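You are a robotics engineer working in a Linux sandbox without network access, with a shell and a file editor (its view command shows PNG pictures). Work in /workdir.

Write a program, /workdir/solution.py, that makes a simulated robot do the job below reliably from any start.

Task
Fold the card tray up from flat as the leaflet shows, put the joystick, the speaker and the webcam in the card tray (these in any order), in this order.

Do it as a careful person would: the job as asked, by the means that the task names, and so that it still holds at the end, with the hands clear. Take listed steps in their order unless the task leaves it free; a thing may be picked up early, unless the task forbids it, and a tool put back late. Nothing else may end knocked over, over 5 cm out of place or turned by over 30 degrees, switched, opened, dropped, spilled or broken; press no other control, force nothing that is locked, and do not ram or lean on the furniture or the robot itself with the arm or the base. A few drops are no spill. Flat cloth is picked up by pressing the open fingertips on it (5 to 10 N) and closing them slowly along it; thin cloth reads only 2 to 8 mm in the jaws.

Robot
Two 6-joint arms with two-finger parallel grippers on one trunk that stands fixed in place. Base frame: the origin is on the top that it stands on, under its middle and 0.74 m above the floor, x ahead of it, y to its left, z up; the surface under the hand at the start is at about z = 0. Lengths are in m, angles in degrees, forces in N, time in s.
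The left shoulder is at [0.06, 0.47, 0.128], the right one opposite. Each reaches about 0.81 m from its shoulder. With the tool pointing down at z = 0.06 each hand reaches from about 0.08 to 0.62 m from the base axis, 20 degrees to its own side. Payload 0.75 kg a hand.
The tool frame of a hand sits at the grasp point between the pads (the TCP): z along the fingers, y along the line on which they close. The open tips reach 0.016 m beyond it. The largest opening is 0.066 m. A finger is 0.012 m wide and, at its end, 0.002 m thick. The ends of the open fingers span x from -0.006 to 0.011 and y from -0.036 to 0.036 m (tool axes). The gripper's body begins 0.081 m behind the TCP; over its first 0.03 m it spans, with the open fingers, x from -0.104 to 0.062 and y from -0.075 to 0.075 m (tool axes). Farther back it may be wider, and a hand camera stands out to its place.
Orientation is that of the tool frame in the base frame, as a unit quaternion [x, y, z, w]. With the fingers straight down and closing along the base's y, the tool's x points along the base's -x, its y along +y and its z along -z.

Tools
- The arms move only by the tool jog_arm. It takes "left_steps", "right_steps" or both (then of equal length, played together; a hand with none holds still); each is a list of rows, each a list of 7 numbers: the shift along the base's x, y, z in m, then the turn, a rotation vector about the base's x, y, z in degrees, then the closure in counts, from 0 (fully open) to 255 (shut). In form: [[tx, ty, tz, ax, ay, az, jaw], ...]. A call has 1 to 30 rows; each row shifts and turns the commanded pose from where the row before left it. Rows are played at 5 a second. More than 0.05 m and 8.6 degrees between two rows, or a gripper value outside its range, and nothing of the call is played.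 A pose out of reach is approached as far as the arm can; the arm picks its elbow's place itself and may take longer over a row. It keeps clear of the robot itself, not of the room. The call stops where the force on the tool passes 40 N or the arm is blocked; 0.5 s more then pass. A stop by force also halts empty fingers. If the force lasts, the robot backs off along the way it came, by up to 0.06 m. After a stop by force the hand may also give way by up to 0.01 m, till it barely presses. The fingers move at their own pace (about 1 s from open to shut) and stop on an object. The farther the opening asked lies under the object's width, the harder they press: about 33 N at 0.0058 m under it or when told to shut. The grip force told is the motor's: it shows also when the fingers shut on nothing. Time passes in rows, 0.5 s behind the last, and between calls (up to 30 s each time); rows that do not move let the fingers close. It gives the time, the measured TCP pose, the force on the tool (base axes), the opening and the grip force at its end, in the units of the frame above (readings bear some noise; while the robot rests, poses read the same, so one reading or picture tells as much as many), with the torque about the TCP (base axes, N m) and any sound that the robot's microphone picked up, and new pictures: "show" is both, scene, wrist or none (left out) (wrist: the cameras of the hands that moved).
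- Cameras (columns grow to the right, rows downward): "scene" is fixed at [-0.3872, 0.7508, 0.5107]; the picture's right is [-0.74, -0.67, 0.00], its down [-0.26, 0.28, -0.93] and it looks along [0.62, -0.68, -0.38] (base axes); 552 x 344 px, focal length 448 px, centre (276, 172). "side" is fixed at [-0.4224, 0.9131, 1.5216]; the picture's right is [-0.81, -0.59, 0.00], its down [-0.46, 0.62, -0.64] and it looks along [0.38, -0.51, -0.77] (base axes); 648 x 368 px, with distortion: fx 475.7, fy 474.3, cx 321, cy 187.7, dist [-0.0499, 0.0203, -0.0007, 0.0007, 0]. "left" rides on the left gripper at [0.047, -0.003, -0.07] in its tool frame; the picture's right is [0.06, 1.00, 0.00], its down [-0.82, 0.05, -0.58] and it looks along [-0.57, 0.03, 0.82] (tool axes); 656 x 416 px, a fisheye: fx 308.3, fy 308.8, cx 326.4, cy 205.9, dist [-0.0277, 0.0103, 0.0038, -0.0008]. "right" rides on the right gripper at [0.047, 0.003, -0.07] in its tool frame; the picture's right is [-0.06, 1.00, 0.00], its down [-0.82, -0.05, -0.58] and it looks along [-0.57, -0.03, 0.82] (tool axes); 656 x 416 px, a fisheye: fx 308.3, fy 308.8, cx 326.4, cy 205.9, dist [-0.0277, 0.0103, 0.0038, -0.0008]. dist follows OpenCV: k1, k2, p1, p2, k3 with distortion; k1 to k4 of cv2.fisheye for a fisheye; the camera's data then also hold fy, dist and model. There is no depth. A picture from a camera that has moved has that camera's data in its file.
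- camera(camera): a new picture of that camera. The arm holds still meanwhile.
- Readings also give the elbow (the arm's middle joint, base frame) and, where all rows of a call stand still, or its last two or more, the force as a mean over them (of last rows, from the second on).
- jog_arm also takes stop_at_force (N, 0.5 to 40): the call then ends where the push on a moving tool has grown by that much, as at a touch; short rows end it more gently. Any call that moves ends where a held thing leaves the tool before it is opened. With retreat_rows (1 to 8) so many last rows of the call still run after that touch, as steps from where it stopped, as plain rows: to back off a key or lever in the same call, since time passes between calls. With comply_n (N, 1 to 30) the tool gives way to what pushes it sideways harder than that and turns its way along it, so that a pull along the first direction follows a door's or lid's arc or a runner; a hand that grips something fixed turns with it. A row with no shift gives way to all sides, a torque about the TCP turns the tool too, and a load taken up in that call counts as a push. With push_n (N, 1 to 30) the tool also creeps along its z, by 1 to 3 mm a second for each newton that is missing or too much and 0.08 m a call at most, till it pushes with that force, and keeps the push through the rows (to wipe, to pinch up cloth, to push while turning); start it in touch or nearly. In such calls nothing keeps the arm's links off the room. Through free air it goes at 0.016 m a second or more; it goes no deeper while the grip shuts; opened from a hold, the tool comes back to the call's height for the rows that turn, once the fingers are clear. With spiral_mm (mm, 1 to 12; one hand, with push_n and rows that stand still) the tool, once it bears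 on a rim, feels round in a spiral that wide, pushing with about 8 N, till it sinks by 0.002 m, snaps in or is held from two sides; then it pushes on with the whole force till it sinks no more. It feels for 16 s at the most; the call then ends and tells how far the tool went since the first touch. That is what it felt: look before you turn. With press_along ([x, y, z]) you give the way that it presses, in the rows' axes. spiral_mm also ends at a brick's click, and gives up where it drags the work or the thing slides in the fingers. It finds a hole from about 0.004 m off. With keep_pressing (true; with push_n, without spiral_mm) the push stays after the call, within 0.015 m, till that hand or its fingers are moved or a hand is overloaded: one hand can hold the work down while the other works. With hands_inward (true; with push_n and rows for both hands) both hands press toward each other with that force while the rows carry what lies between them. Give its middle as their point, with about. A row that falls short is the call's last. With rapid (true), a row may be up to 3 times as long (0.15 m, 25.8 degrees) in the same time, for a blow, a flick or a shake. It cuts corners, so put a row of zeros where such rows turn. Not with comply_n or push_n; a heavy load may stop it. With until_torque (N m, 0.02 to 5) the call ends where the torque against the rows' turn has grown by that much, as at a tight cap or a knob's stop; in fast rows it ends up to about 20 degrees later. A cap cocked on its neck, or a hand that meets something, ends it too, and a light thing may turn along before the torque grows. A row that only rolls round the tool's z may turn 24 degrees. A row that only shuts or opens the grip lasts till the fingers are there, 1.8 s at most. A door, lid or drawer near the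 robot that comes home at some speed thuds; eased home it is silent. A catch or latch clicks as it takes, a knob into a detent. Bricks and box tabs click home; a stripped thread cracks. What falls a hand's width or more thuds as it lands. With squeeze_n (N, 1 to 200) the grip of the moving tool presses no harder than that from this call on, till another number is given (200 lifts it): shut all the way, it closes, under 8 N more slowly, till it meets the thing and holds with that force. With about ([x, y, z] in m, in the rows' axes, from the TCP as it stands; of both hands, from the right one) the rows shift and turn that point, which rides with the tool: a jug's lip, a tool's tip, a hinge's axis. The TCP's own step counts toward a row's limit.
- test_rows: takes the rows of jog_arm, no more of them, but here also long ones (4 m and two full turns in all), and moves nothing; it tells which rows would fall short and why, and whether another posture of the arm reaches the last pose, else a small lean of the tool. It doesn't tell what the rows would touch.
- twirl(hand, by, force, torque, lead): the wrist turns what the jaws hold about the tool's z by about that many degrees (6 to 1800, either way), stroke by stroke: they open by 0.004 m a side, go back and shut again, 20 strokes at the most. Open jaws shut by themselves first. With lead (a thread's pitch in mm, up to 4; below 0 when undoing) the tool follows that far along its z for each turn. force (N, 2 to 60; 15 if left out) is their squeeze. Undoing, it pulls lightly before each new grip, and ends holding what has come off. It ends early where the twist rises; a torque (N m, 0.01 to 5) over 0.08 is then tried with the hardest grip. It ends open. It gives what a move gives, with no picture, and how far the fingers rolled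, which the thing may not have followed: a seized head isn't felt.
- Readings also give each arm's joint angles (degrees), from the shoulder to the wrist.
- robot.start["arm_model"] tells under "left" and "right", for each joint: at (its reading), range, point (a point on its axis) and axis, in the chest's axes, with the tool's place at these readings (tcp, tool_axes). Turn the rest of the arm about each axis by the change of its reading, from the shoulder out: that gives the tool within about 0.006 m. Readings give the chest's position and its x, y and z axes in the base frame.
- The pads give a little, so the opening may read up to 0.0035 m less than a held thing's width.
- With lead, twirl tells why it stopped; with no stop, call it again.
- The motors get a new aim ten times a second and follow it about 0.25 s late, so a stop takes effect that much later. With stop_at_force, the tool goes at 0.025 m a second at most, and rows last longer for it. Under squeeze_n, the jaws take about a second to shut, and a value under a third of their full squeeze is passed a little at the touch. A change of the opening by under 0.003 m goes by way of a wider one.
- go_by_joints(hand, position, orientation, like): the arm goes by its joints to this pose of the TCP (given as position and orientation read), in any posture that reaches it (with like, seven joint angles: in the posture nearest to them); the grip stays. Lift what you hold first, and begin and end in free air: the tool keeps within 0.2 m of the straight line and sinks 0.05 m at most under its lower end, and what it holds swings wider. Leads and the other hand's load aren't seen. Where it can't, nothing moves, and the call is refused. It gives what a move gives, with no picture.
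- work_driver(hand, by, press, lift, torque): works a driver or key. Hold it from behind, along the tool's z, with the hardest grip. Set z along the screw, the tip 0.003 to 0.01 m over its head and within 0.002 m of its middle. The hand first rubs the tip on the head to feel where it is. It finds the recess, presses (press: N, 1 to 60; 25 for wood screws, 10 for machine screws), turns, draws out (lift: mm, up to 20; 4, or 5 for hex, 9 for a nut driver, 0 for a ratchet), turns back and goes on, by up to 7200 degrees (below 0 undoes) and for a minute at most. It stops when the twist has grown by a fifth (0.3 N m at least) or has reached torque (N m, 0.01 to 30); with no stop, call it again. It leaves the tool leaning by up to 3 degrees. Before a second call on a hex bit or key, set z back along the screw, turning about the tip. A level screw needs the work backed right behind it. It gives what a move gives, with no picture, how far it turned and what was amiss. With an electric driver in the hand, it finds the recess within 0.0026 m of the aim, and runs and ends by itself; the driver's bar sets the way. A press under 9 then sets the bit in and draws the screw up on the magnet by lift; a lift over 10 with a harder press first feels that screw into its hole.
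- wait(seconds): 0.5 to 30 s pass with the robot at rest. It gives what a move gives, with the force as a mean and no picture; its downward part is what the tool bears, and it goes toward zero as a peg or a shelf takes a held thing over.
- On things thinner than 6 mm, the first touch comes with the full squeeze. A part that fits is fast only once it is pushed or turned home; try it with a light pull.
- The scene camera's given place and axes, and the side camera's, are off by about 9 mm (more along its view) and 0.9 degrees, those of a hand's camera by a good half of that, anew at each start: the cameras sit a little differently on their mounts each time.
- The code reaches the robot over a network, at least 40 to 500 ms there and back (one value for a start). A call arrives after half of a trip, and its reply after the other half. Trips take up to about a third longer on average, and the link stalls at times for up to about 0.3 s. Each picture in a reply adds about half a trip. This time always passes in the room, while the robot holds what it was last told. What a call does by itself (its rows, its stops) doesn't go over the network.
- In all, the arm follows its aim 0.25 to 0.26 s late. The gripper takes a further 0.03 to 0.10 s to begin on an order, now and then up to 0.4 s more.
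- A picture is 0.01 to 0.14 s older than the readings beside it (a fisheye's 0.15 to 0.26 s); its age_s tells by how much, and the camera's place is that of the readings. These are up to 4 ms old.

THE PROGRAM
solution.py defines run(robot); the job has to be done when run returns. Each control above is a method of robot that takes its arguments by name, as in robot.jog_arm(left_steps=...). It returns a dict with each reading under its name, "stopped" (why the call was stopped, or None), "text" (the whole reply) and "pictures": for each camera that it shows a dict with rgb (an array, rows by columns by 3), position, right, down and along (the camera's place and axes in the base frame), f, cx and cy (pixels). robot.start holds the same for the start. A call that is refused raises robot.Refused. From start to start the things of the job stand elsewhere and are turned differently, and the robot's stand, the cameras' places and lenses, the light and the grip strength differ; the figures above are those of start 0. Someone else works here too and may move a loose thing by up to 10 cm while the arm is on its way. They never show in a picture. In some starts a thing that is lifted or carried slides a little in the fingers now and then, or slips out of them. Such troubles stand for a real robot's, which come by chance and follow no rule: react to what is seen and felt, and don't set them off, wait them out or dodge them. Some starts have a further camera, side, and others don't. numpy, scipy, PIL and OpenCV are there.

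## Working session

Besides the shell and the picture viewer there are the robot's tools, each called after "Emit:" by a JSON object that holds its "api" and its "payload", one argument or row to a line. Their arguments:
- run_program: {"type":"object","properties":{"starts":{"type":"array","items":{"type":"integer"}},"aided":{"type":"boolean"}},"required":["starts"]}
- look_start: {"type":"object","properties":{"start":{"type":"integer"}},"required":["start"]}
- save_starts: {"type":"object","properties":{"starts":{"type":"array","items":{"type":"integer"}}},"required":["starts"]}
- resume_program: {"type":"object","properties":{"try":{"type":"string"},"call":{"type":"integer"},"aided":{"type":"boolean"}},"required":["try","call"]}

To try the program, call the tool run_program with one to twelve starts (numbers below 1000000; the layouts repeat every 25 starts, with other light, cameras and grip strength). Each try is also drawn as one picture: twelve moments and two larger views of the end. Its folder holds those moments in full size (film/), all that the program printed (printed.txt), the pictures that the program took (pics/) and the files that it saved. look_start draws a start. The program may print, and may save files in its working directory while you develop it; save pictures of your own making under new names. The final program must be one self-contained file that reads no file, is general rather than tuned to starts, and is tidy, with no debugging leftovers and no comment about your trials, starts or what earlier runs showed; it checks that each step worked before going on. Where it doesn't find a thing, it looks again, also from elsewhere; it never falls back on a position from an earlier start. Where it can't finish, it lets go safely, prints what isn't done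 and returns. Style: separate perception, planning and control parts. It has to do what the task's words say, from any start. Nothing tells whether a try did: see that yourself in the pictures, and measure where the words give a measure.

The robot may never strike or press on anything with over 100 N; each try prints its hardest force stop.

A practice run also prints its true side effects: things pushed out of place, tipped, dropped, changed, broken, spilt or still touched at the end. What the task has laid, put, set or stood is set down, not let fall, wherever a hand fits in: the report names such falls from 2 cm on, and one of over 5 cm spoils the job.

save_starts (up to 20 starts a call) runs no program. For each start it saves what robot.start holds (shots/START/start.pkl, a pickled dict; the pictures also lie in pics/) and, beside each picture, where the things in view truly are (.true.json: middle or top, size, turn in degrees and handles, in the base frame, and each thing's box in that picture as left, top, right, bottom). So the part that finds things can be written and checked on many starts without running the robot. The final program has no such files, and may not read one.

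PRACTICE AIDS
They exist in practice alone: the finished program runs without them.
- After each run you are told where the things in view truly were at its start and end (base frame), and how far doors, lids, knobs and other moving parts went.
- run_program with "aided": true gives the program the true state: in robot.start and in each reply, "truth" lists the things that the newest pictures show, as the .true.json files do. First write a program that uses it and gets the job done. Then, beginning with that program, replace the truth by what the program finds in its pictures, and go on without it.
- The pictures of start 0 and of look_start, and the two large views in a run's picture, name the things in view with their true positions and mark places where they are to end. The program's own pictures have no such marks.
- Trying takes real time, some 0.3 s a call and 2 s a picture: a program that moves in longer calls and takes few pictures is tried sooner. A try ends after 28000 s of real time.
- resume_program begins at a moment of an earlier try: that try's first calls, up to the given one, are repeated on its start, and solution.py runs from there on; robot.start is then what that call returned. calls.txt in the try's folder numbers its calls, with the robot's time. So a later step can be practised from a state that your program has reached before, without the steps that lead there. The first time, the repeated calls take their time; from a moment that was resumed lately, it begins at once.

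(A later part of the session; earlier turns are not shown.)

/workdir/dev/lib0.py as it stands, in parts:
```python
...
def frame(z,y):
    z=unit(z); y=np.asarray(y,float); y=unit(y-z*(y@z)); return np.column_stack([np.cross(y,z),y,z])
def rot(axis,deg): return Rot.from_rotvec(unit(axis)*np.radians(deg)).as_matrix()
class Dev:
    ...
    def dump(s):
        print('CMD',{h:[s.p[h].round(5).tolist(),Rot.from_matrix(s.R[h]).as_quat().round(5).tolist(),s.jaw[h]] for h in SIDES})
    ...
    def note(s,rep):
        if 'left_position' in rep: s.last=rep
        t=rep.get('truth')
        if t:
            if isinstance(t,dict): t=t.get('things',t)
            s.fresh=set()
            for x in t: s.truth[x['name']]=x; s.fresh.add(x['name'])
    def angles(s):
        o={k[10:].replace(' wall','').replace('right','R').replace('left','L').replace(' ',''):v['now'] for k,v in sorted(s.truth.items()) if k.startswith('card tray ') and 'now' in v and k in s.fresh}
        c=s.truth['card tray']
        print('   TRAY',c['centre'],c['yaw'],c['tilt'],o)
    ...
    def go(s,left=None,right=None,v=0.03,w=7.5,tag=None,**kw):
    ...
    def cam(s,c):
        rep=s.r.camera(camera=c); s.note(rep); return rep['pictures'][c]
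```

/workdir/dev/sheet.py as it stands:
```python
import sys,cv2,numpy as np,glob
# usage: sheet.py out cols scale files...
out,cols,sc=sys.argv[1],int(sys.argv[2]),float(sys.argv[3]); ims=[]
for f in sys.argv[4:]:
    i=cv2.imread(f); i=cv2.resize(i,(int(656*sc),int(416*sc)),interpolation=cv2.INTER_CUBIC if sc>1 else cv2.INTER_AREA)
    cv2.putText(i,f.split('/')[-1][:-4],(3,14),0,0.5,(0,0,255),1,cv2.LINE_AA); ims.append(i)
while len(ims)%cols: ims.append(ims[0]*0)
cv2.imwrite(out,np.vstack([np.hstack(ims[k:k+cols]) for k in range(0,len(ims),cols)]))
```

View /workdir/tmp/a.png

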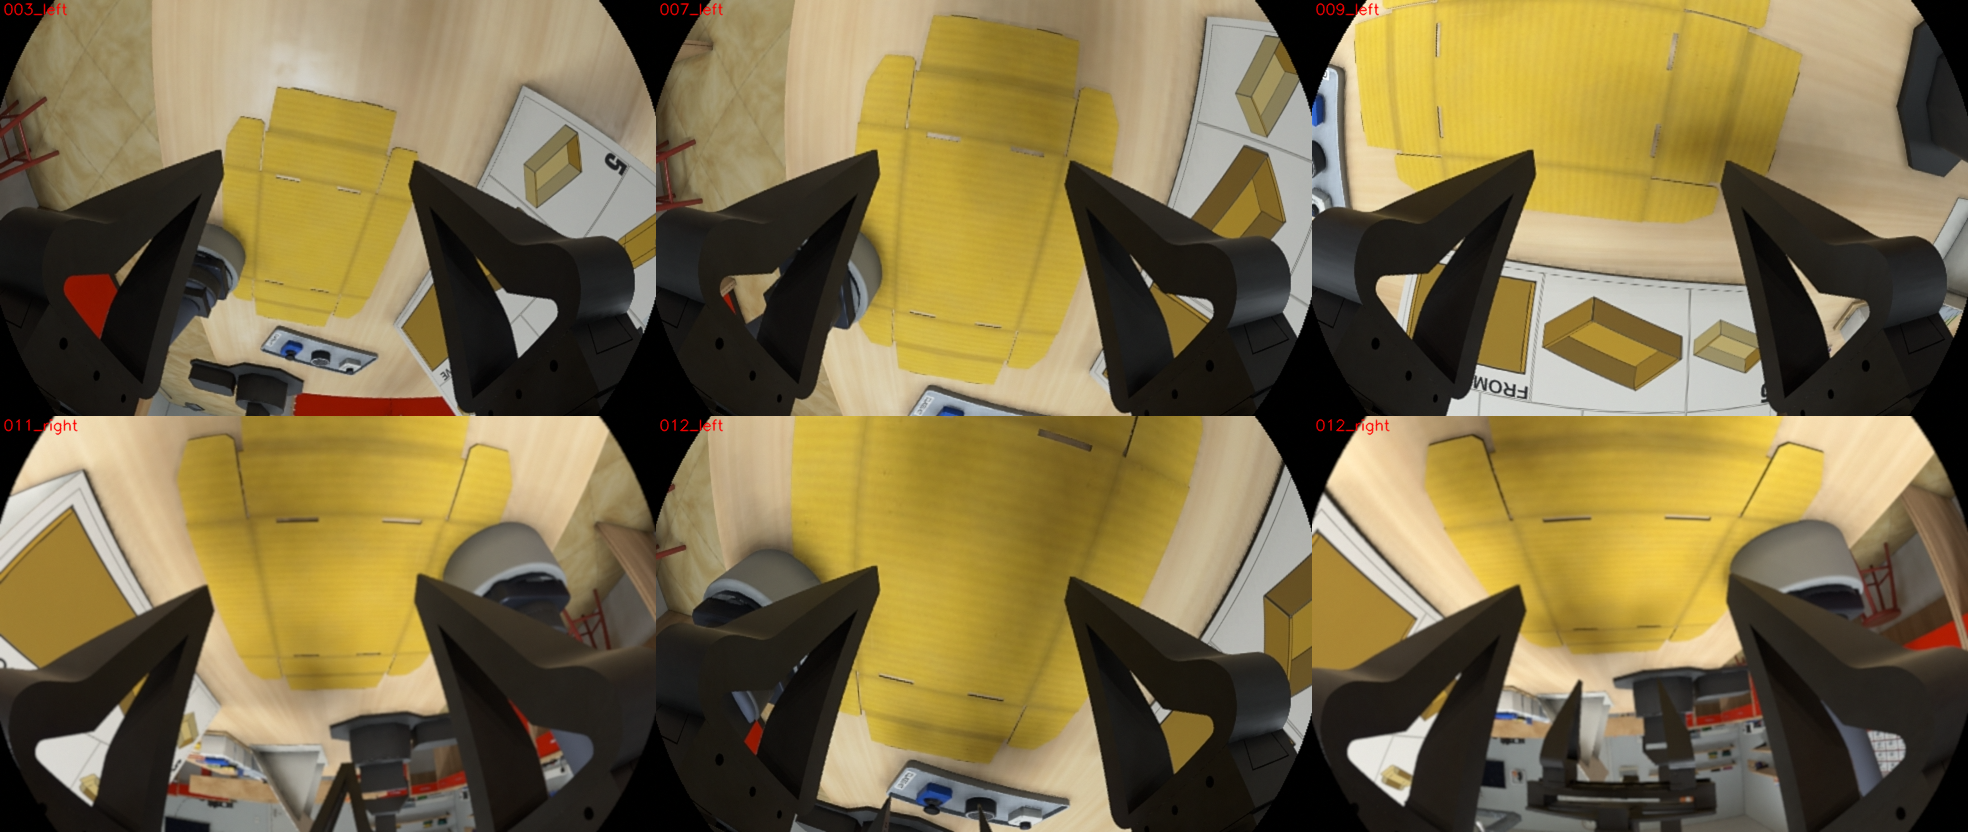

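```bash
cd /workdir; cat > tmp/geo.py <<'E'
import json,glob,numpy as np,collections
acc=collections.defaultdict(list)
for s in range(25):
    d={}
    for f in glob.glob(f'shots/{s}/pics/*.true.json'):
        for t in json.load(open(f))['things']: d[t['name']]=t
    c=np.array(d['card tray']['centre'][:2]); 
    P=[(n,t) for n,t in d.items() if 'pivot' in t and n.startswith('card')]
    if len(P)<5: continue
    a=np.radians(d['card tray']['yaw']+90); R=np.array([[np.cos(a),np.sin(a)],[-np.sin(a),np.cos(a)]])
    for n,t in P:
        n2=n.replace('left ','').replace('right ','').replace('front ','').replace('back ','')
        acc[n2,'pivot'].append(abs(R@(np.array(t['pivot'][:2])-c))); acc[n2,'centre'].append(abs(R@(np.array(t['centre'][:2])-c)))
        if 'handles' in t: acc[n2,'h'].append(abs(R@(np.array(t['handles'][0][:2])-c)))
for k,v in sorted(acc.items()): print(k,len(v),(np.mean(v,0)*1000).round(2))
E
python3 tmp/geo.py
cat > dev/cam.py <<'E'
import json,numpy as np,cv2
from scipy.spatial.transform import Rotation as Rot
def load(p):
    c=json.load(open(p+'.json')); c['rgb']=cv2.imread(p+'.png')[:,:,::-1].copy(); return c
def axes(c):
    M=np.array([c['right'],c['down'],c['along']],float); u,_,vt=np.linalg.svd(M); return u@vt
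def proj_cam(c,q):
    q=np.asarray(q,float); fy=c.get('fy',c['f']); d=c.get('dist')
    if c.get('model')=='fisheye':
        r=np.hypot(q[...,0],q[...,1])+1e-12; t=np.arctan2(r,q[...,2]); t2=t*t
        td=t*(1+t2*(d[0]+t2*(d[1]+t2*(d[2]+t2*d[3])))); x=q[...,0]/r*td; y=q[...,1]/r*td
    else:
        x=q[...,0]/q[...,2]; y=q[...,1]/q[...,2]
        if d is not None:
            r2=x*x+y*y; k=1+r2*(d[0]+r2*(d[1]+r2*d[4])); x,y=x*k+2*d[2]*x*y+d[3]*(r2+2*x*x),y*k+d[2]*(r2+2*y*y)+2*d[3]*x*y
    return np.stack([c['cx']+c['f']*x,c['cy']+fy*y],-1)
def proj(c,P,pose=None):
    pos,A=pose or (np.array(c['position']),axes(c))
    return proj_cam(c,(np.asarray(P)-pos)@A.T)
E
cat > tmp/rect.py <<'E'
import sys; sys.path.insert(0,'dev')
from cam import *
from scipy.optimize import least_squares
c=load('runs/003_start0/pics/007_left')
a=np.radians(-4); R=np.array([[np.cos(a),-np.sin(a),0],[np.sin(a),np.cos(a),0],[0,0,1]]); o=np.array([0.133,0.041,0.0015])
xs=np.arange(-0.13,0.13,0.00033); ys=np.arange(0.22,-0.22,-0.00033)
X,Y=np.meshgrid(xs,ys); P=np.stack([X,Y,0*X],-1)@R.T+o
uv=proj(c,P).astype(np.float32)
im=cv2.remap(c['rgb'],uv[...,0],uv[...,1],cv2.INTER_CUBIC)
cv2.imwrite('tmp/a.png',cv2.resize(c['rgb'][:,150:500,::-1],None,fx=3,fy=3,interpolation=cv2.INTER_CUBIC))
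E
python3 tmp/rect.py
```

```text
('card tray ear', 'centre') 34 [ 87.99 122.36]
('card tray ear', 'h') 34 [ 83.96 147.35]
('card tray ear', 'pivot') 34 [89.89 93.35]
('card tray inner wall', 'centre') 12 [  0.74 170.38]
('card tray inner wall', 'h') 12 [  0.73 186.08]
('card tray inner wall', 'pivot') 12 [  0.72 147.39]
('card tray outer wall', 'centre') 24 [  0.44 119.38]
('card tray outer wall', 'pivot') 24 [ 0.51 95.79]
('card tray wall', 'centre') 24 [89.61  0.46]
('card tray wall', 'pivot') 24 [65.99  0.38]
('card tray wall top', 'centre') 19 [  0.72 145.22]
('card tray wall top', 'pivot') 19 [  0.69 142.73]
```

View /workdir/tmp/a.png

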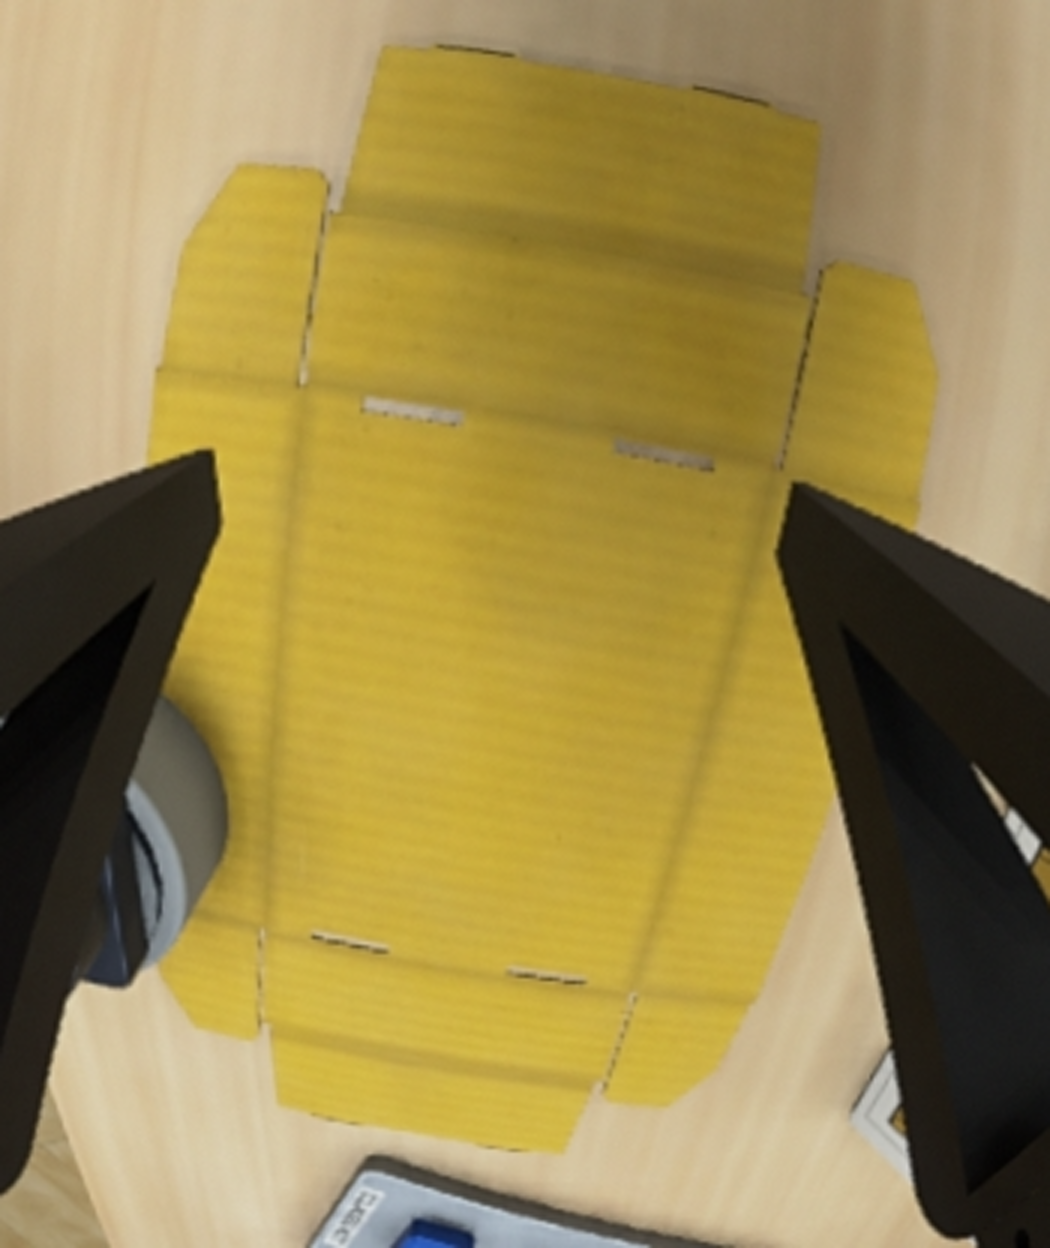

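```bash
cd /workdir; cat > tmp/rect.py <<'E'
import sys; sys.path.insert(0,'dev')
from cam import *
from scipy.optimize import least_squares
c=load('runs/003_start0/pics/007_left')
a=np.radians(-4); R=np.array([[np.cos(a),-np.sin(a),0],[np.sin(a),np.cos(a),0],[0,0,1]]); o=np.array([0.133,0.041,0.0015])
pts=[((-66,94),(302,384)),((66,94),(781,468)),((-66,-94),(263,932)),((66,-94),(634,996)),((-113.2,93.4),(156,368)),((113.2,-93.4),(757,1001)),((-63,193.4),(383,45)),((63,193.4),(822,122)),((-63,-193.4),(280,1105)),((63,-193.4),(563,1153))]
P=np.array([[p[0][0]/1e3,p[0][1]/1e3,0] for p in pts])@R.T+o; U=np.array([[(p[1][0]+.5)/3-.5+150,(p[1][1]+.5)/3-.5] for p in pts])
def pose(x): return np.array(c['position'])+x[:3], axes(c)@Rot.from_rotvec(x[3:]).as_matrix().T
r=least_squares(lambda x:(proj(c,P,pose(x))-U).ravel(),np.zeros(6)); print(r.x[:3]*1e3,np.degrees(r.x[3:]),r.fun.round(1))
s=0.00025
xs=np.arange(-0.13,0.13,s); ys=np.arange(0.21,0.07,-s)
X,Y=np.meshgrid(xs,ys); P=np.stack([X,Y,0*X],-1)@R.T+o
uv=proj(c,P,pose(r.x)).astype(np.float32)
im=cv2.remap(c['rgb'],uv[...,0],uv[...,1],cv2.INTER_CUBIC)[:,:,::-1].copy()
for x in range(-120,130,10):
    u=int(round((x/1e3+0.13)/s)); cv2.putText(im,str(x),(u-10,10),0,0.33,(0,0,0)); 
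    for y in range(80,210,10):
        v=int(round((0.21-y/1e3)/s)); cv2.circle(im,(u,v),1,(255,0,0),-1); cv2.putText(im,str(y),(0,v+3),0,0.33,(0,0,0))
cv2.imwrite('tmp/a.png',cv2.resize(im,None,fx=1.5,fy=1.5))
E
python3 tmp/rect.py
```

```text
[ 1.3076566  11.12546554 11.48903003] [0.11044982 2.38284143 2.41761476] [ 1.9  0.3 -2.3 -0.5  1.2 -0.6 -0.7 -1.3 -0.   0.2 -0.1  0.6 -2.1 -0.5
  2.2  0.7 -2.3  0.4  2.2  0.9]
```

View /workdir/tmp/a.png

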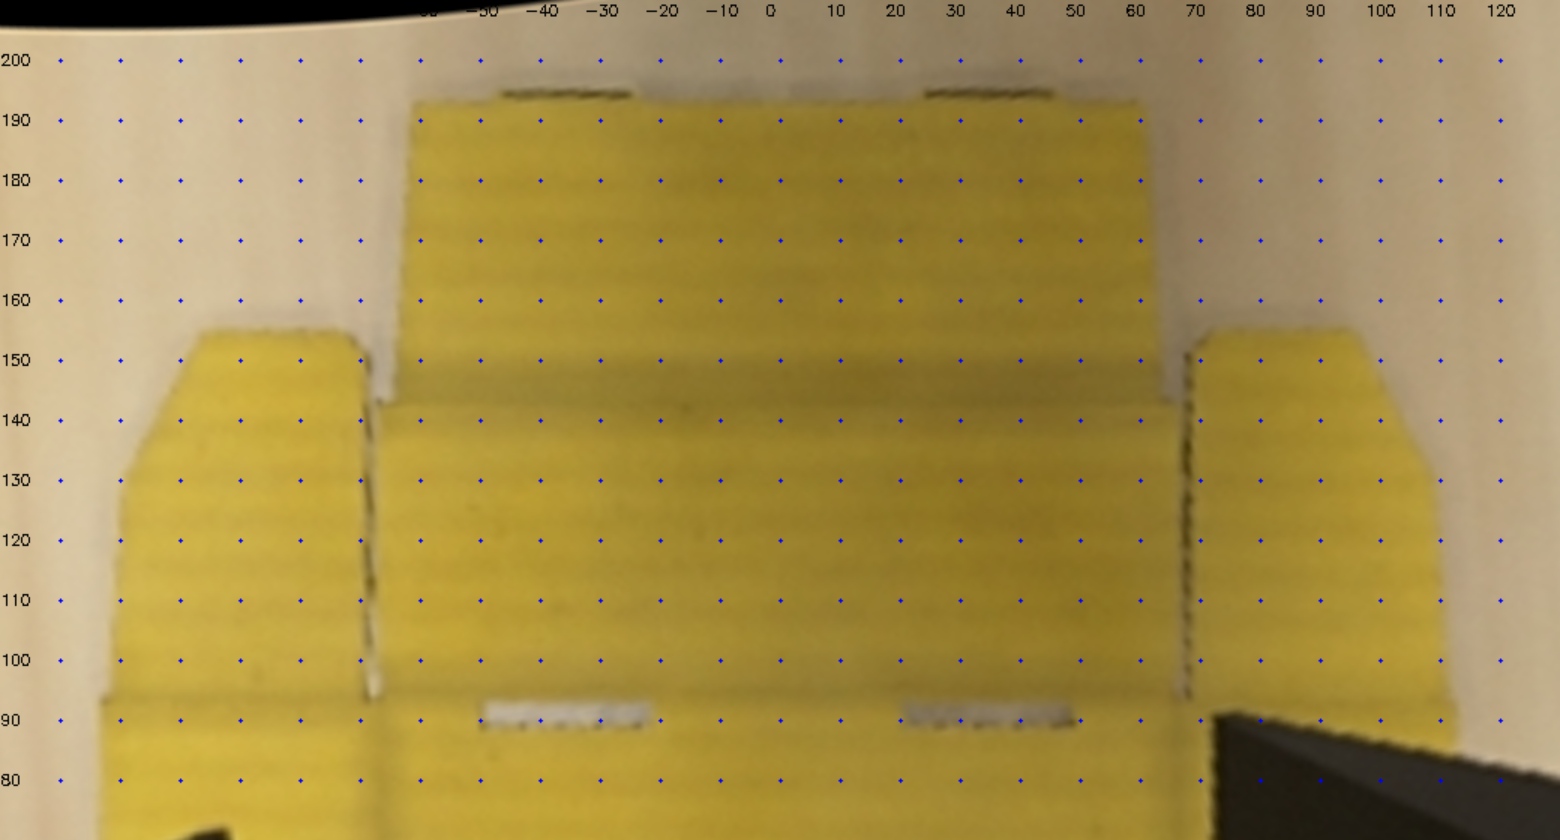

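```bash
cd /workdir; cat >> dev/lib0.py <<'E'
def tcp(tip,R,side=0,width=0.0):
    """TCP for a fingertip at tip (side +-1: that finger's inner face)."""
    return np.asarray(tip,float)-R@np.array([0.0025,side*width/2,0.016])
def tray_frame(d):
    c=d.truth['card tray']; Rz=rot([0,0,1],c['yaw']+90); o=np.array([*c['centre'][:2],0.])
    return (lambda x,y,z=0: o+Rz@np.array([x,y,z])/1000), Rz
E
cat > dev/e2.py <<'E'
def run(robot):
    d=Dev(robot); T,Rz=tray_frame(d)
    RR=Rz@frame([0,np.sin(.6),-np.cos(.6)],[-1,0,0])
    RL=Rz@rot([0,1,0],-12)@frame([0,-np.sin(.2),-np.cos(.2)],[1,0,0])
    print(RL)
    d.go(left=([0.15,0.35,0.22],RL),right=([0.17,-0.25,0.2],RR,255))
    d.go(left=(tcp(T(-125,70,60),RL,-1,.066),RL),right=(tcp(T(-30,-60,40),RR),RR),tag='above',show='wrist')
    d.go(right=(tcp(T(-30,-60,-10),RR),RR),v=0.008,tag='hold')
    for z in (10,5,0,-4,-8):
        d.go(left=(tcp(T(-128,70,z),RL,-1,.066),RL),v=0.008,tag='down%d'%z)
    d.cam('left'); d.angles()
    for x in (-115,-108,-102):
        d.go(left=(tcp(T(x,70,-6),RL,-1,.066),RL),v=0.003,tag='in%d'%x)
    d.cam('left'); d.angles()
    for x,z in ((-102,2),(-100,10),(-96,20),(-85,30),(-66,35),(-45,30),(-30,25)):
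        d.go(left=(tcp(T(x,70,z),RL,-1,.066),RL),v=0.003,tag='up%d'%x,show='wrist'); d.angles()
    d.go(left=(tcp(T(-30,70,100),RL,-1,.066),RL),v=0.02,tag='off',show='wrist'); d.angles()
    d.note(robot.wait(seconds=10)); d.cam('left'); d.angles()
    d.dump()
E
cat dev/lib0.py dev/e2.py > solution.py
```

```text
(no output)
```

Emit:
{"api": "run_program", "payload": {
  "starts": [12],
  "aided": true
}}

```text
start 12: the program ran to its end; ended at 48 s after 23 calls; force stops 0; side effects: kit tray is still touched; picture: runs/004_start12/film.png
truly, at the start (base frame, m): card tray middle [0.182, 0.06, 0.001], turned -87.0 degrees; joystick middle [0.115, -0.256, 0.02], turned -65.0 degrees; card tray inside top [0.186, 0.06, 0.002], turned -87.0 degrees; speaker middle [0.173, -0.229, 0.014], turned -65.0 degrees; webcam middle [0.234, -0.2, 0.018], turned -65.0 degrees; purple plug middle [0.536, 0.501, 0.007], turned 90.0 degrees; purple plug middle [0.536, 0.559, 0.007], turned 90.0 degrees; purple lead middle [0.648, 0.53, 0.003]; kit parts tray middle [0.169, -0.231, 0.006], turned -65.0 degrees; white plug middle [0.536, 0.733, 0.007], turned 90.0 degrees; folding leaflet middle [0.422, 0.121, 0.133], turned -92.0 degrees; yellow lead middle [0.648, 0.646, 0.003]; wiring chart middle [0.286, 0.82, 0.133], turned 90.0 degrees; card tray left back ear middle [0.263, 0.187, 0.001], turned to 0.0 degrees (shut 90.0, open 0.0); card tray left inner wall middle [0.172, 0.23, 0.001], turned to 0.0 degrees (shut 90.0, open 0.0); white plug middle [0.536, 0.791, 0.007], turned 90.0 degrees
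truly, at the end (base frame, m): card tray middle [0.184, 0.067, 0.001], turned -87.0 degrees; joystick middle [0.115, -0.256, 0.02], turned -65.0 degrees; card tray inside top [0.188, 0.068, 0.002], turned -87.0 degrees; speaker middle [0.173, -0.229, 0.014], turned -65.0 degrees; webcam middle [0.234, -0.2, 0.018], turned -65.0 degrees; card tray right outer wall middle [0.189, -0.052, 0.001], turned to 0.1 degrees (shut 90.0, open 0.0); card tray right front ear middle [0.101, -0.059, 0.001], turned to 0.0 degrees (shut 90.0, open 0.0); card tray right wall top middle [0.191, -0.078, 0.001], turned to -0.0 degrees (shut 90.0, open 0.0); card tray front wall middle [0.094, 0.063, 0.001], turned to 0.1 degrees (shut 90.0, open 0.0); card tray right inner wall middle [0.192, -0.103, 0.001], turned to -0.0 degrees (shut 90.0, open 0.0); card tray left outer wall middle [0.178, 0.187, 0.001], turned to 0.3 degrees (shut 90.0, open 0.0); card tray right back ear middle [0.277, -0.051, 0.001], turned to 0.1 degrees (shut 90.0, open 0.0); card tray back wall middle [0.273, 0.072, 0.001], turned to 0.3 degrees (shut 90.0, open 0.0); card tray left wall top middle [0.176, 0.213, 0.001], turned to -0.0 degrees (shut 90.0, open 0.0); card tray left front ear middle [0.09, 0.185, 0.001], turned to 0.4 degrees (shut 90.0, open 0.0); card tray left inner wall middle [0.175, 0.238, 0.001], turned to -0.0 degrees (shut 90.0, open 0.0)
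truly, parts that move: card tray left back ear turns from 90 (shut) to 0 (open) degrees: 0 at the start, 0 to 0 on the way, -0 at the end; card tray left inner wall turns from 90 (shut) to 0 (open) degrees: 0 at the start, 0 to 0 on the way, -0 at the end; card tray right inner wall turns from 90 (shut) to 0 (open) degrees: 0 at the start, 0 to 0 on the way, -0 at the end; card tray right wall top turns from 90 (shut) to 0 (open) degrees: 0 at the start, 0 to 0 on the way, -0 at the end; card tray left wall top turns from 90 (shut) to 0 (open) degrees: 0 at the start, 0 to 0 on the way, -0 at the end; card tray right outer wall turns from 90 (shut) to 0 (open) degrees: 0 at the start, 0 to 0.1 on the way, 0.1 at the end; card tray left outer wall turns from 90 (shut) to 0 (open) degrees: 0 at the start, 0 to 0.3 on the way, 0.3 at the end; card tray right front ear turns from 90 (shut) to 0 (open) degrees: 0 at the start, 0 to 0 on the way, 0 at the end
.0 0 {'back': 0.3, 'front': 0.1, 'Lfrontear': 0.4, 'Linner': -0.0, 'Louter': 0.3, 'Ltop': -0.0, 'Rbackear': 0.1, 'Rfrontear': 0.0, 'Rinner': -0.0, 'Router': 0.1, 'Rtop': -0.0}
up-96      t=25.3 l pos [0.1092 0.1353 0.0373] err [-2.1  8.2 -5.4] [ 0.9  0.2 -0.4] F [-1.3, 1.3, -4.8] w 0.0661 
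   TRAY [0.183, 0.067, 0.001] -87.0 0 {'back': 0.3, 'front': 0.1, 'Lfrontear': 0.4, 'Linner': -0.0, 'Louter': 0.3, 'Ltop': -0.0, 'Rbackear': 0.1, 'Rfrontear': 0.0, 'Rinner': -0.0, 'Router': 0.1, 'Rtop': -0.0}
up-85      t=27.2 l pos [0.1196 0.1357 0.0479] err [-2.7  8.  -4.8] [ 0.9  0.2 -0.4] F [-0.8, 0.4, -5.7] w 0.0661 
   TRAY [0.183, 0.067, 0.001] -87.0 0 {'back': 0.3, 'front': 0.1, 'Lfrontear': 0.4, 'Linner': -0.0, 'Louter': 0.3, 'Ltop': -0.0, 'Rbackear': 0.1, 'Rfrontear': 0.0, 'Rinner': -0.0, 'Router': 0.1, 'Rtop': -0.0}
up-66      t=29.7 l pos [0.1383 0.1363 0.0529] err [-3.   7.6 -4.8] [ 0.9  0.4 -0.3] F [-1.0, 0.0, -3.9] w 0.0661 
   TRAY [0.183, 0.067, 0.001] -87.0 0 {'back': 0.3, 'front': 0.1, 'Lfrontear': 0.4, 'Linner': -0.0, 'Louter': 0.3, 'Ltop': -0.0, 'Rbackear': 0.1, 'Rfrontear': 0.0, 'Rinner': -0.0, 'Router': 0.1, 'Rtop': -0.0}
up-45      t=32.2 l pos [0.1586 0.1359 0.0533] err [-3.6  6.1  0.6] [ 0.3  0.3 -0.3] F [-2.3, 6.5, 0.8] w 0.0661 
   TRAY [0.183, 0.067, 0.001] -87.0 0 {'front': 0.1, 'Lbackear': -0.0, 'Lfrontear': 0.4, 'Linner': -0.0, 'Louter': 0.3, 'Ltop': -0.0, 'Rbackear': 0.1, 'Rfrontear': 0.0, 'Rinner': -0.0, 'Router': 0.1, 'Rtop': -0.0}
up-30      t=34.4 l pos [0.1732 0.1366 0.0495] err [-4.   6.   1.8] [ 0.1  0.4 -0.3] F [-2.9, 4.8, 1.4] w 0.0661 
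   TRAY [0.183, 0.067, 0.001] -87.0 0 {'back': 0.3, 'front': 0.1, 'Lbackear': -0.0, 'Lfrontear': 0.4, 'Linner': -0.0, 'Louter': 0.3, 'Ltop': -0.0, 'Rfrontear': 0.0, 'Rinner': -0.0, 'Router': 0.1, 'Rtop': -0.0}
off        t=36.2 l pos [0.1752 0.1367 0.1165] err [-2.   6.1 -6.2] [1.  0.6 0.3] F [0.6, 0.6, -4.5] w 0.0661 
   TRAY [0.183, 0.067, 0.001] -87.0 0 {'back': 0.3, 'front': 0.1, 'Lfrontear': 0.4, 'Linner': -0.0, 'Louter': 0.3, 'Ltop': -0.0, 'Rbackear': 0.1, 'Rfrontear': 0.0, 'Rinner': -0.0, 'Router': 0.1, 'Rtop': -0.0}
   TRAY [0.184, 0.067, 0.001] -87.0 0 {'back': 0.3, 'front': 0.1, 'Lfrontear': 0.4, 'Linner': -0.0, 'Louter': 0.3, 'Ltop': -0.0, 'Rbackear': 0.1, 'Rfrontear': 0.0, 'Rinner': -0.0, 'Router': 0.1, 'Rtop': -0.0}
CMD {'left': [[0.17722, 0.13057, 0.12269], [0.68873, 0.71061, 0.0071, 0.14361], 0], 'right': [[0.15555, -0.00845, 0.00462], [0.69298, -0.65761, -0.21436, -0.20342], 255]}
```

```bash
cd /workdir; grep -v TRAY runs/004_start12/printed.txt | head -20 | cut -c1-200; P=runs/004_start12/pics; ls $P | grep png | tr '\n' ' '; python3 dev/sheet.py tmp/a.png 3 0.9 $(ls $P/0[0-9][0-9]_left.png | sed -n '2,6p') runs/004_start12/film/04*
```

```text
[[-0.01    0.9768  0.2139]
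 [ 0.9809  0.0512 -0.1877]
 [-0.1943  0.2079 -0.9586]]
above      t=6.4 l pos [0.0842 0.1347 0.082 ] err [ 1.9  9.1 -0.7] [ 0.4 -0.   0.1] F [1.4, 5.2, -0.7] w 0.0659 
above      t=6.4 r pos [ 0.1585 -0.0163  0.0532] err [ 3.  -7.9 -1.4] [-0.5  0.5  0.2] F [-1.0, -7.5, 1.2] w 0.0 
hold       t=8.8 r pos [ 0.161  -0.0044  0.0219] err [ 5.5  4.  17.3] [ 2.2 -0.1 -0.3] F [-0.2, -6.5, 16.9] w 0.0 
down10     t=11.0 l pos [0.0823 0.127  0.0365] err [3.  1.6 3.8] [-0.6  0.1  0.1] F [1.5, -0.8, 2.6] w 0.0659 
down5      t=12.1 l pos [0.0818 0.1269 0.0321] err [2.5 1.5 4.4] [-0.5  0.1  0. ] F [0.3, -2.6, 3.4] w 0.0659 
down0      t=13.1 l pos [0.0815 0.1267 0.0275] err [2.2 1.3 4.8] [-0.5  0.1 -0.1] F [1.6, -1.8, 2.9] w 0.0659 
down-4     t=14.1 l pos [0.0813 0.1267 0.0264] err [2.  1.3 7.7] [-0.6  0.  -0.1] F [-0.6, 0.2, 13.7] w 0.0657 
down-8     t=15.1 l pos [0.0808 0.1267 0.0264] err [ 1.5  1.3 11.7] [-1.  -0.1 -0.3] F [-1.5, 7.8, 25.7] w 0.0652 
in-115     t=17.3 l pos [0.0813 0.1262 0.0261] err [-11.    0.1   9.4] [-1.2  0.3 -1.5] F [-7.2, 4.1, 16.6] w 0.0661 
in-108     t=18.7 l pos [0.0809 0.1257 0.026 ] err [-18.4  -0.8   9.3] [-1.2  0.6 -2.2] F [-11.0, 5.6, 18.8] w 0.0661 
in-102     t=19.9 l pos [0.081  0.1255 0.0257] err [-24.3  -1.3   9. ] [-1.3  0.9 -2.8] F [-13.2, 4.9, 17.8] w 0.0661 
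up-102     t=21.8 l pos [0.098  0.1294 0.026 ] err [-7.3  2.6  1.3] [-0.5  0.4 -0.8] F [-3.3, -1.5, -1.1] w 0.0661 
up-100     t=23.5 l pos [0.105  0.1343 0.0287] err [-2.3  7.4 -4. ] [ 0.8  0.1 -0.3] F [-1.6, -0.6, -4.3] w 0.0661 
up-96      t=25.3 l pos [0.1092 0.1353 0.0373] err [-2.1  8.2 -5.4] [ 0.9  0.2 -0.4] F [-1.3, 1.3, -4.8] w 0.0661 
up-85      t=27.2 l pos [0.1196 0.1357 0.0479] err [-2.7  8.  -4.8] [ 0.9  0.2 -0.4] F [-0.8, 0.4, -5.7] w 0.0661 
up-66      t=29.7 l pos [0.1383 0.1363 0.0529] err [-3.   7.6 -4.8] [ 0.9  0.4 -0.3] F [-1.0, 0.0, -3.9] w 0.0661 
up-45      t=32.2 l pos [0.1586 0.1359 0.0533] err [-3.6  6.1  0.6] [ 0.3  0.3 -0.3] F [-2.3, 6.5, 0.8] w 0.0661 
000_left.png 000_right.png 000_scene.png 000_side.png 002_left.png 002_right.png 011_left.png 016_left.png 017_left.png 018_left.png 020_left.png 021_left.png 022_left.png 024_left.png 025_left.png 026_left.png 030_left.png 
```

View /workdir/tmp/a.png

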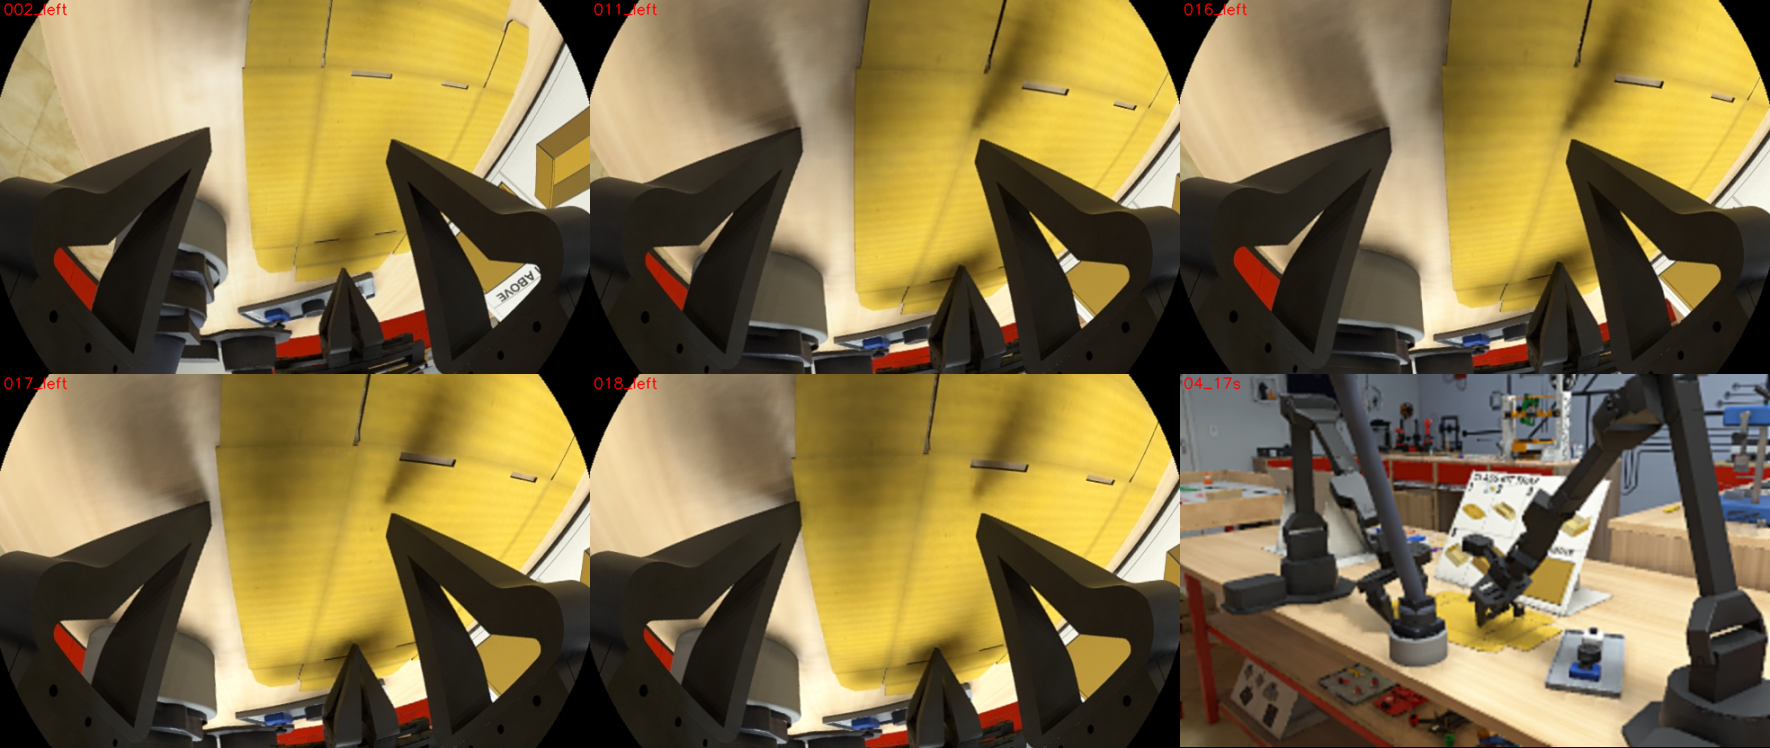

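```bash
cd /workdir; cat > dev/e2.py <<'E'
def run(robot):
    d=Dev(robot); T,Rz=tray_frame(d)
    RR=Rz@frame([0,np.sin(.6),-np.cos(.6)],[-1,0,0])
    RL=Rz@rot([0,1,0],-12)@frame([0,-np.sin(.2),-np.cos(.2)],[1,0,0])
    d.go(left=([0.15,0.35,0.22],RL),right=([0.17,-0.25,0.2],RR,255))
    d.go(left=(tcp(T(-125,70,60),RL,-1,.066),RL),right=(tcp(T(-30,-60,40),RR),RR),tag='above')
    d.go(right=(tcp(T(-30,-60,-6),RR),RR),v=0.008,tag='hold')
    for z in (10,0,-1.5):
        d.go(left=(tcp(T(-116,70,z),RL,-1,.066),RL),v=0.008,tag='down%d'%z)
    d.cam('left'); d.angles()
    for x in (-108,-100):
        d.go(left=(tcp(T(x,70,-1),RL,-1,.066),RL),v=0.003,tag='in%d'%x)
    d.cam('left'); d.angles()
    for x,z in ((-100,5),(-100,12),(-96,22),(-85,35),(-66,40),(-45,35),(-30,25)):
        d.go(left=(tcp(T(x,70,z),RL,-1,.066),RL),v=0.003,tag='up%d'%x,show='wrist'); d.angles()
    d.go(left=(tcp(T(-30,70,100),RL,-1,.066),RL),v=0.02,tag='off',show='wrist'); d.angles()
    d.note(robot.wait(seconds=10)); d.cam('left'); d.angles()
    d.dump()
E
cat dev/lib0.py dev/e2.py > solution.py
```

```text
(no output)
```

Emit:
{"api": "run_program", "payload": {
  "starts": [12],
  "aided": true
}}

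```text
start 12: the program ran to its end; ended at 44 s after 20 calls; force stops 0; side effects: kit tray is still touched; picture: runs/005_start12/film.png
truly, at the start (base frame, m): card tray middle [0.182, 0.06, 0.001], turned -87.0 degrees; joystick middle [0.115, -0.256, 0.02], turned -65.0 degrees; card tray inside top [0.186, 0.06, 0.002], turned -87.0 degrees; speaker middle [0.173, -0.229, 0.014], turned -65.0 degrees; webcam middle [0.234, -0.2, 0.018], turned -65.0 degrees; purple plug middle [0.536, 0.501, 0.007], turned 90.0 degrees; purple plug middle [0.536, 0.559, 0.007], turned 90.0 degrees; purple lead middle [0.648, 0.53, 0.003]; kit parts tray middle [0.169, -0.231, 0.006], turned -65.0 degrees; white plug middle [0.536, 0.733, 0.007], turned 90.0 degrees; folding leaflet middle [0.422, 0.121, 0.133], turned -92.0 degrees; yellow lead middle [0.648, 0.646, 0.003]; wiring chart middle [0.286, 0.82, 0.133], turned 90.0 degrees; card tray left back ear middle [0.263, 0.187, 0.001], turned to 0.0 degrees (shut 90.0, open 0.0); card tray left inner wall middle [0.172, 0.23, 0.001], turned to 0.0 degrees (shut 90.0, open 0.0); white plug middle [0.536, 0.791, 0.007], turned 90.0 degrees
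truly, at the end (base frame, m): card tray middle [0.184, 0.065, 0.001], turned -88.0 degrees; joystick middle [0.115, -0.256, 0.02], turned -65.0 degrees; card tray inside top [0.188, 0.065, 0.002], turned -88.0 degrees; speaker middle [0.173, -0.229, 0.014], turned -65.0 degrees; webcam middle [0.234, -0.2, 0.018], turned -65.0 degrees; card tray right outer wall middle [0.189, -0.054, 0.001], turned to 0.0 degrees (shut 90.0, open 0.0); card tray right front ear middle [0.101, -0.061, 0.001], turned to 0.0 degrees (shut 90.0, open 0.0); card tray right wall top middle [0.19, -0.08, 0.001], turned to -0.0 degrees (shut 90.0, open 0.0); card tray front wall middle [0.094, 0.061, 0.001], turned to 0.0 degrees (shut 90.0, open 0.0); card tray right inner wall middle [0.191, -0.106, 0.001], turned to -0.0 degrees (shut 90.0, open 0.0); card tray left outer wall middle [0.179, 0.184, 0.001], turned to 0.2 degrees (shut 90.0, open 0.0); card tray right back ear middle [0.277, -0.054, 0.001], turned to 0.0 degrees (shut 90.0, open 0.0); card tray back wall middle [0.273, 0.069, 0.001], turned to 0.1 degrees (shut 90.0, open 0.0); card tray left wall top middle [0.178, 0.21, 0.001], turned to -0.0 degrees (shut 90.0, open 0.0); card tray left front ear middle [0.091, 0.184, 0.001], turned to 0.0 degrees (shut 90.0, open 0.0); card tray left inner wall middle [0.177, 0.236, 0.001], turned to -0.0 degrees (shut 90.0, open 0.0)
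truly, parts that move: card tray left back ear turns from 90 (shut) to 0 (open) degrees: 0 at the start, 0 to 0 on the way, 0 at the end; card tray left inner wall turns from 90 (shut) to 0 (open) degrees: 0 at the start, 0 to 0 on the way, -0 at the end; card tray right inner wall turns from 90 (shut) to 0 (open) degrees: 0 at the start, 0 to 0 on the way, -0 at the end; card tray right wall top turns from 90 (shut) to 0 (open) degrees: 0 at the start, 0 to 0 on the way, -0 at the end; card tray left wall top turns from 90 (shut) to 0 (open) degrees: 0 at the start, 0 to 0 on the way, -0 at the end; card tray right outer wall turns from 90 (shut) to 0 (open) degrees: 0 at the start, 0 to 0 on the way, 0 at the end; card tray left outer wall turns from 90 (shut) to 0 (open) degrees: 0 at the start, 0 to 0.3 on the way, 0.2 at the end; card tray right front ear turns from 90 (shut) to 0 (open) degrees: 0 at the start, 0 to 0 on the way, 0 at the end
 0 {'back': 0.1, 'front': 0.0, 'Lfrontear': 0.0, 'Linner': -0.0, 'Louter': 0.3, 'Ltop': -0.0, 'Rbackear': 0.0, 'Rfrontear': 0.0, 'Rinner': -0.0, 'Router': 0.0, 'Rtop': -0.0}
up-96      t=20.9 l pos [0.1082 0.1357 0.0403] err [-3.1  8.6 -4.4] [ 1.   0.1 -0.4] F [-1.3, 0.2, -5.0] w 0.0659 
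   TRAY [0.184, 0.065, 0.001] -88.0 0 {'back': 0.1, 'front': 0.0, 'Lfrontear': 0.0, 'Linner': -0.0, 'Louter': 0.3, 'Ltop': -0.0, 'Rbackear': 0.0, 'Rfrontear': 0.0, 'Rinner': -0.0, 'Router': 0.0, 'Rtop': -0.0}
up-85      t=23.0 l pos [0.1192 0.1362 0.054 ] err [-3.1  8.5 -3.7] [ 1.   0.3 -0.5] F [-2.1, 0.2, -4.9] w 0.0659 
   TRAY [0.184, 0.065, 0.001] -88.0 0 {'back': 0.1, 'front': 0.0, 'Lfrontear': 0.0, 'Linner': -0.0, 'Louter': 0.3, 'Ltop': -0.0, 'Rbackear': 0.0, 'Rfrontear': 0.0, 'Rinner': -0.0, 'Router': 0.0, 'Rtop': -0.0}
up-66      t=25.4 l pos [0.1379 0.1366 0.0584] err [-3.4  7.9 -4.3] [ 1.   0.3 -0.5] F [-0.5, 0.6, -5.2] w 0.0659 
   TRAY [0.184, 0.065, 0.001] -88.0 0 {'back': 0.1, 'front': 0.0, 'Lfrontear': 0.0, 'Linner': -0.0, 'Louter': 0.3, 'Ltop': -0.0, 'Rbackear': 0.0, 'Rfrontear': 0.0, 'Rinner': -0.0, 'Router': 0.0, 'Rtop': -0.0}
up-45      t=28.0 l pos [0.1583 0.1358 0.0573] err [-3.9  6.  -0.4] [ 0.2  0.4 -0.3] F [-2.4, 6.0, 0.3] w 0.0659 
   TRAY [0.184, 0.065, 0.001] -88.0 0 {'front': 0.0, 'Lbackear': 0.0, 'Lfrontear': 0.0, 'Linner': -0.0, 'Louter': 0.3, 'Ltop': -0.0, 'Rbackear': 0.0, 'Rfrontear': 0.0, 'Rinner': -0.0, 'Router': 0.0, 'Rtop': -0.0}
up-30      t=30.4 l pos [0.1736 0.1349 0.051 ] err [-3.6  4.3  3.3] [-0.1  0.2 -0.3] F [-1.3, 2.9, 1.6] w 0.0659 
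   TRAY [0.184, 0.065, 0.001] -88.0 0 {'back': 0.1, 'front': 0.0, 'Lbackear': 0.0, 'Lfrontear': 0.0, 'Linner': -0.0, 'Louter': 0.3, 'Ltop': -0.0, 'Rfrontear': 0.0, 'Rinner': -0.0, 'Router': 0.0, 'Rtop': -0.0}
off        t=32.1 l pos [0.1737 0.1373 0.1171] err [-3.5  6.7 -5.6] [ 1.   0.5 -0.2] F [-0.7, 0.5, -4.6] w 0.0659 
   TRAY [0.184, 0.065, 0.001] -88.0 0 {'back': 0.1, 'front': 0.0, 'Lfrontear': 0.0, 'Linner': -0.0, 'Louter': 0.3, 'Ltop': -0.0, 'Rbackear': 0.0, 'Rfrontear': 0.0, 'Rinner': -0.0, 'Router': 0.0, 'Rtop': -0.0}
   TRAY [0.184, 0.065, 0.001] -88.0 0 {'back': 0.1, 'front': 0.0, 'Lfrontear': 0.0, 'Linner': -0.0, 'Louter': 0.2, 'Ltop': -0.0, 'Rbackear': 0.0, 'Rfrontear': 0.0, 'Rinner': -0.0, 'Router': 0.0, 'Rtop': -0.0}
CMD {'left': [[0.17722, 0.13057, 0.12269], [0.68873, 0.71061, 0.0071, 0.14361], 0], 'right': [[0.15555, -0.00845, 0.00862], [0.69298, -0.65761, -0.21436, -0.20342], 255]}
```

```bash
cd /workdir; grep -v TRAY runs/005_start12/printed.txt | head -10 | cut -c1-200; P=runs/005_start12/pics; python3 dev/sheet.py tmp/a.png 2 1 $(ls $P/0[0-9][0-9]_left.png | sed -n '2,5p')
```

```text
above      t=6.4 l pos [0.0842 0.1347 0.082 ] err [ 1.9  9.1 -0.7] [ 0.4 -0.   0.1] F [1.4, 5.2, -0.7] w 0.0659 
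above      t=6.4 r pos [ 0.1585 -0.0163  0.0532] err [ 3.  -7.9 -1.4] [-0.5  0.5  0.2] F [-1.0, -7.5, 1.2] w 0.0 
hold       t=8.4 r pos [ 0.1604 -0.0061  0.0221] err [ 4.9  2.3 13.5] [ 1.7  0.1 -0.3] F [0.7, -4.7, 13.6] w 0.0 
down10     t=10.6 l pos [0.0894 0.1274 0.0367] err [-1.9  1.3  4. ] [-0.5  0.1 -0.7] F [-0.2, -1.9, 3.2] w 0.0659 
down0      t=11.8 l pos [0.0899 0.1281 0.0272] err [-1.4  2.   4.5] [-0.5  0.1 -0.7] F [-0.8, -0.4, 3.0] w 0.0659 
down-1     t=12.7 l pos [0.09   0.128  0.0265] err [-1.3  1.9  5.3] [-0.5  0.1 -0.6] F [-0.6, -0.3, 8.0] w 0.0658 
in-108     t=14.6 l pos [0.0901 0.1277 0.0262] err [-9.2  1.2  4.5] [-0.6  0.3 -1.2] F [-5.7, -1.0, 8.0] w 0.0659 
in-100     t=16.0 l pos [0.0997 0.1281 0.0261] err [-7.6  1.2  4.4] [-0.7  0.5 -0.8] F [-4.9, -0.8, 2.9] w 0.0659 
up-100     t=17.6 l pos [0.1017 0.1312 0.0261] err [-5.6  4.3 -1.6] [ 0.1  0.3 -0.5] F [-2.2, -3.1, -3.9] w 0.0659 
up-100     t=19.1 l pos [0.1051 0.1342 0.029 ] err [-2.2  7.3 -5.7] [ 1.   0.1 -0.3] F [-1.2, 0.8, -5.6] w 0.0659 
```

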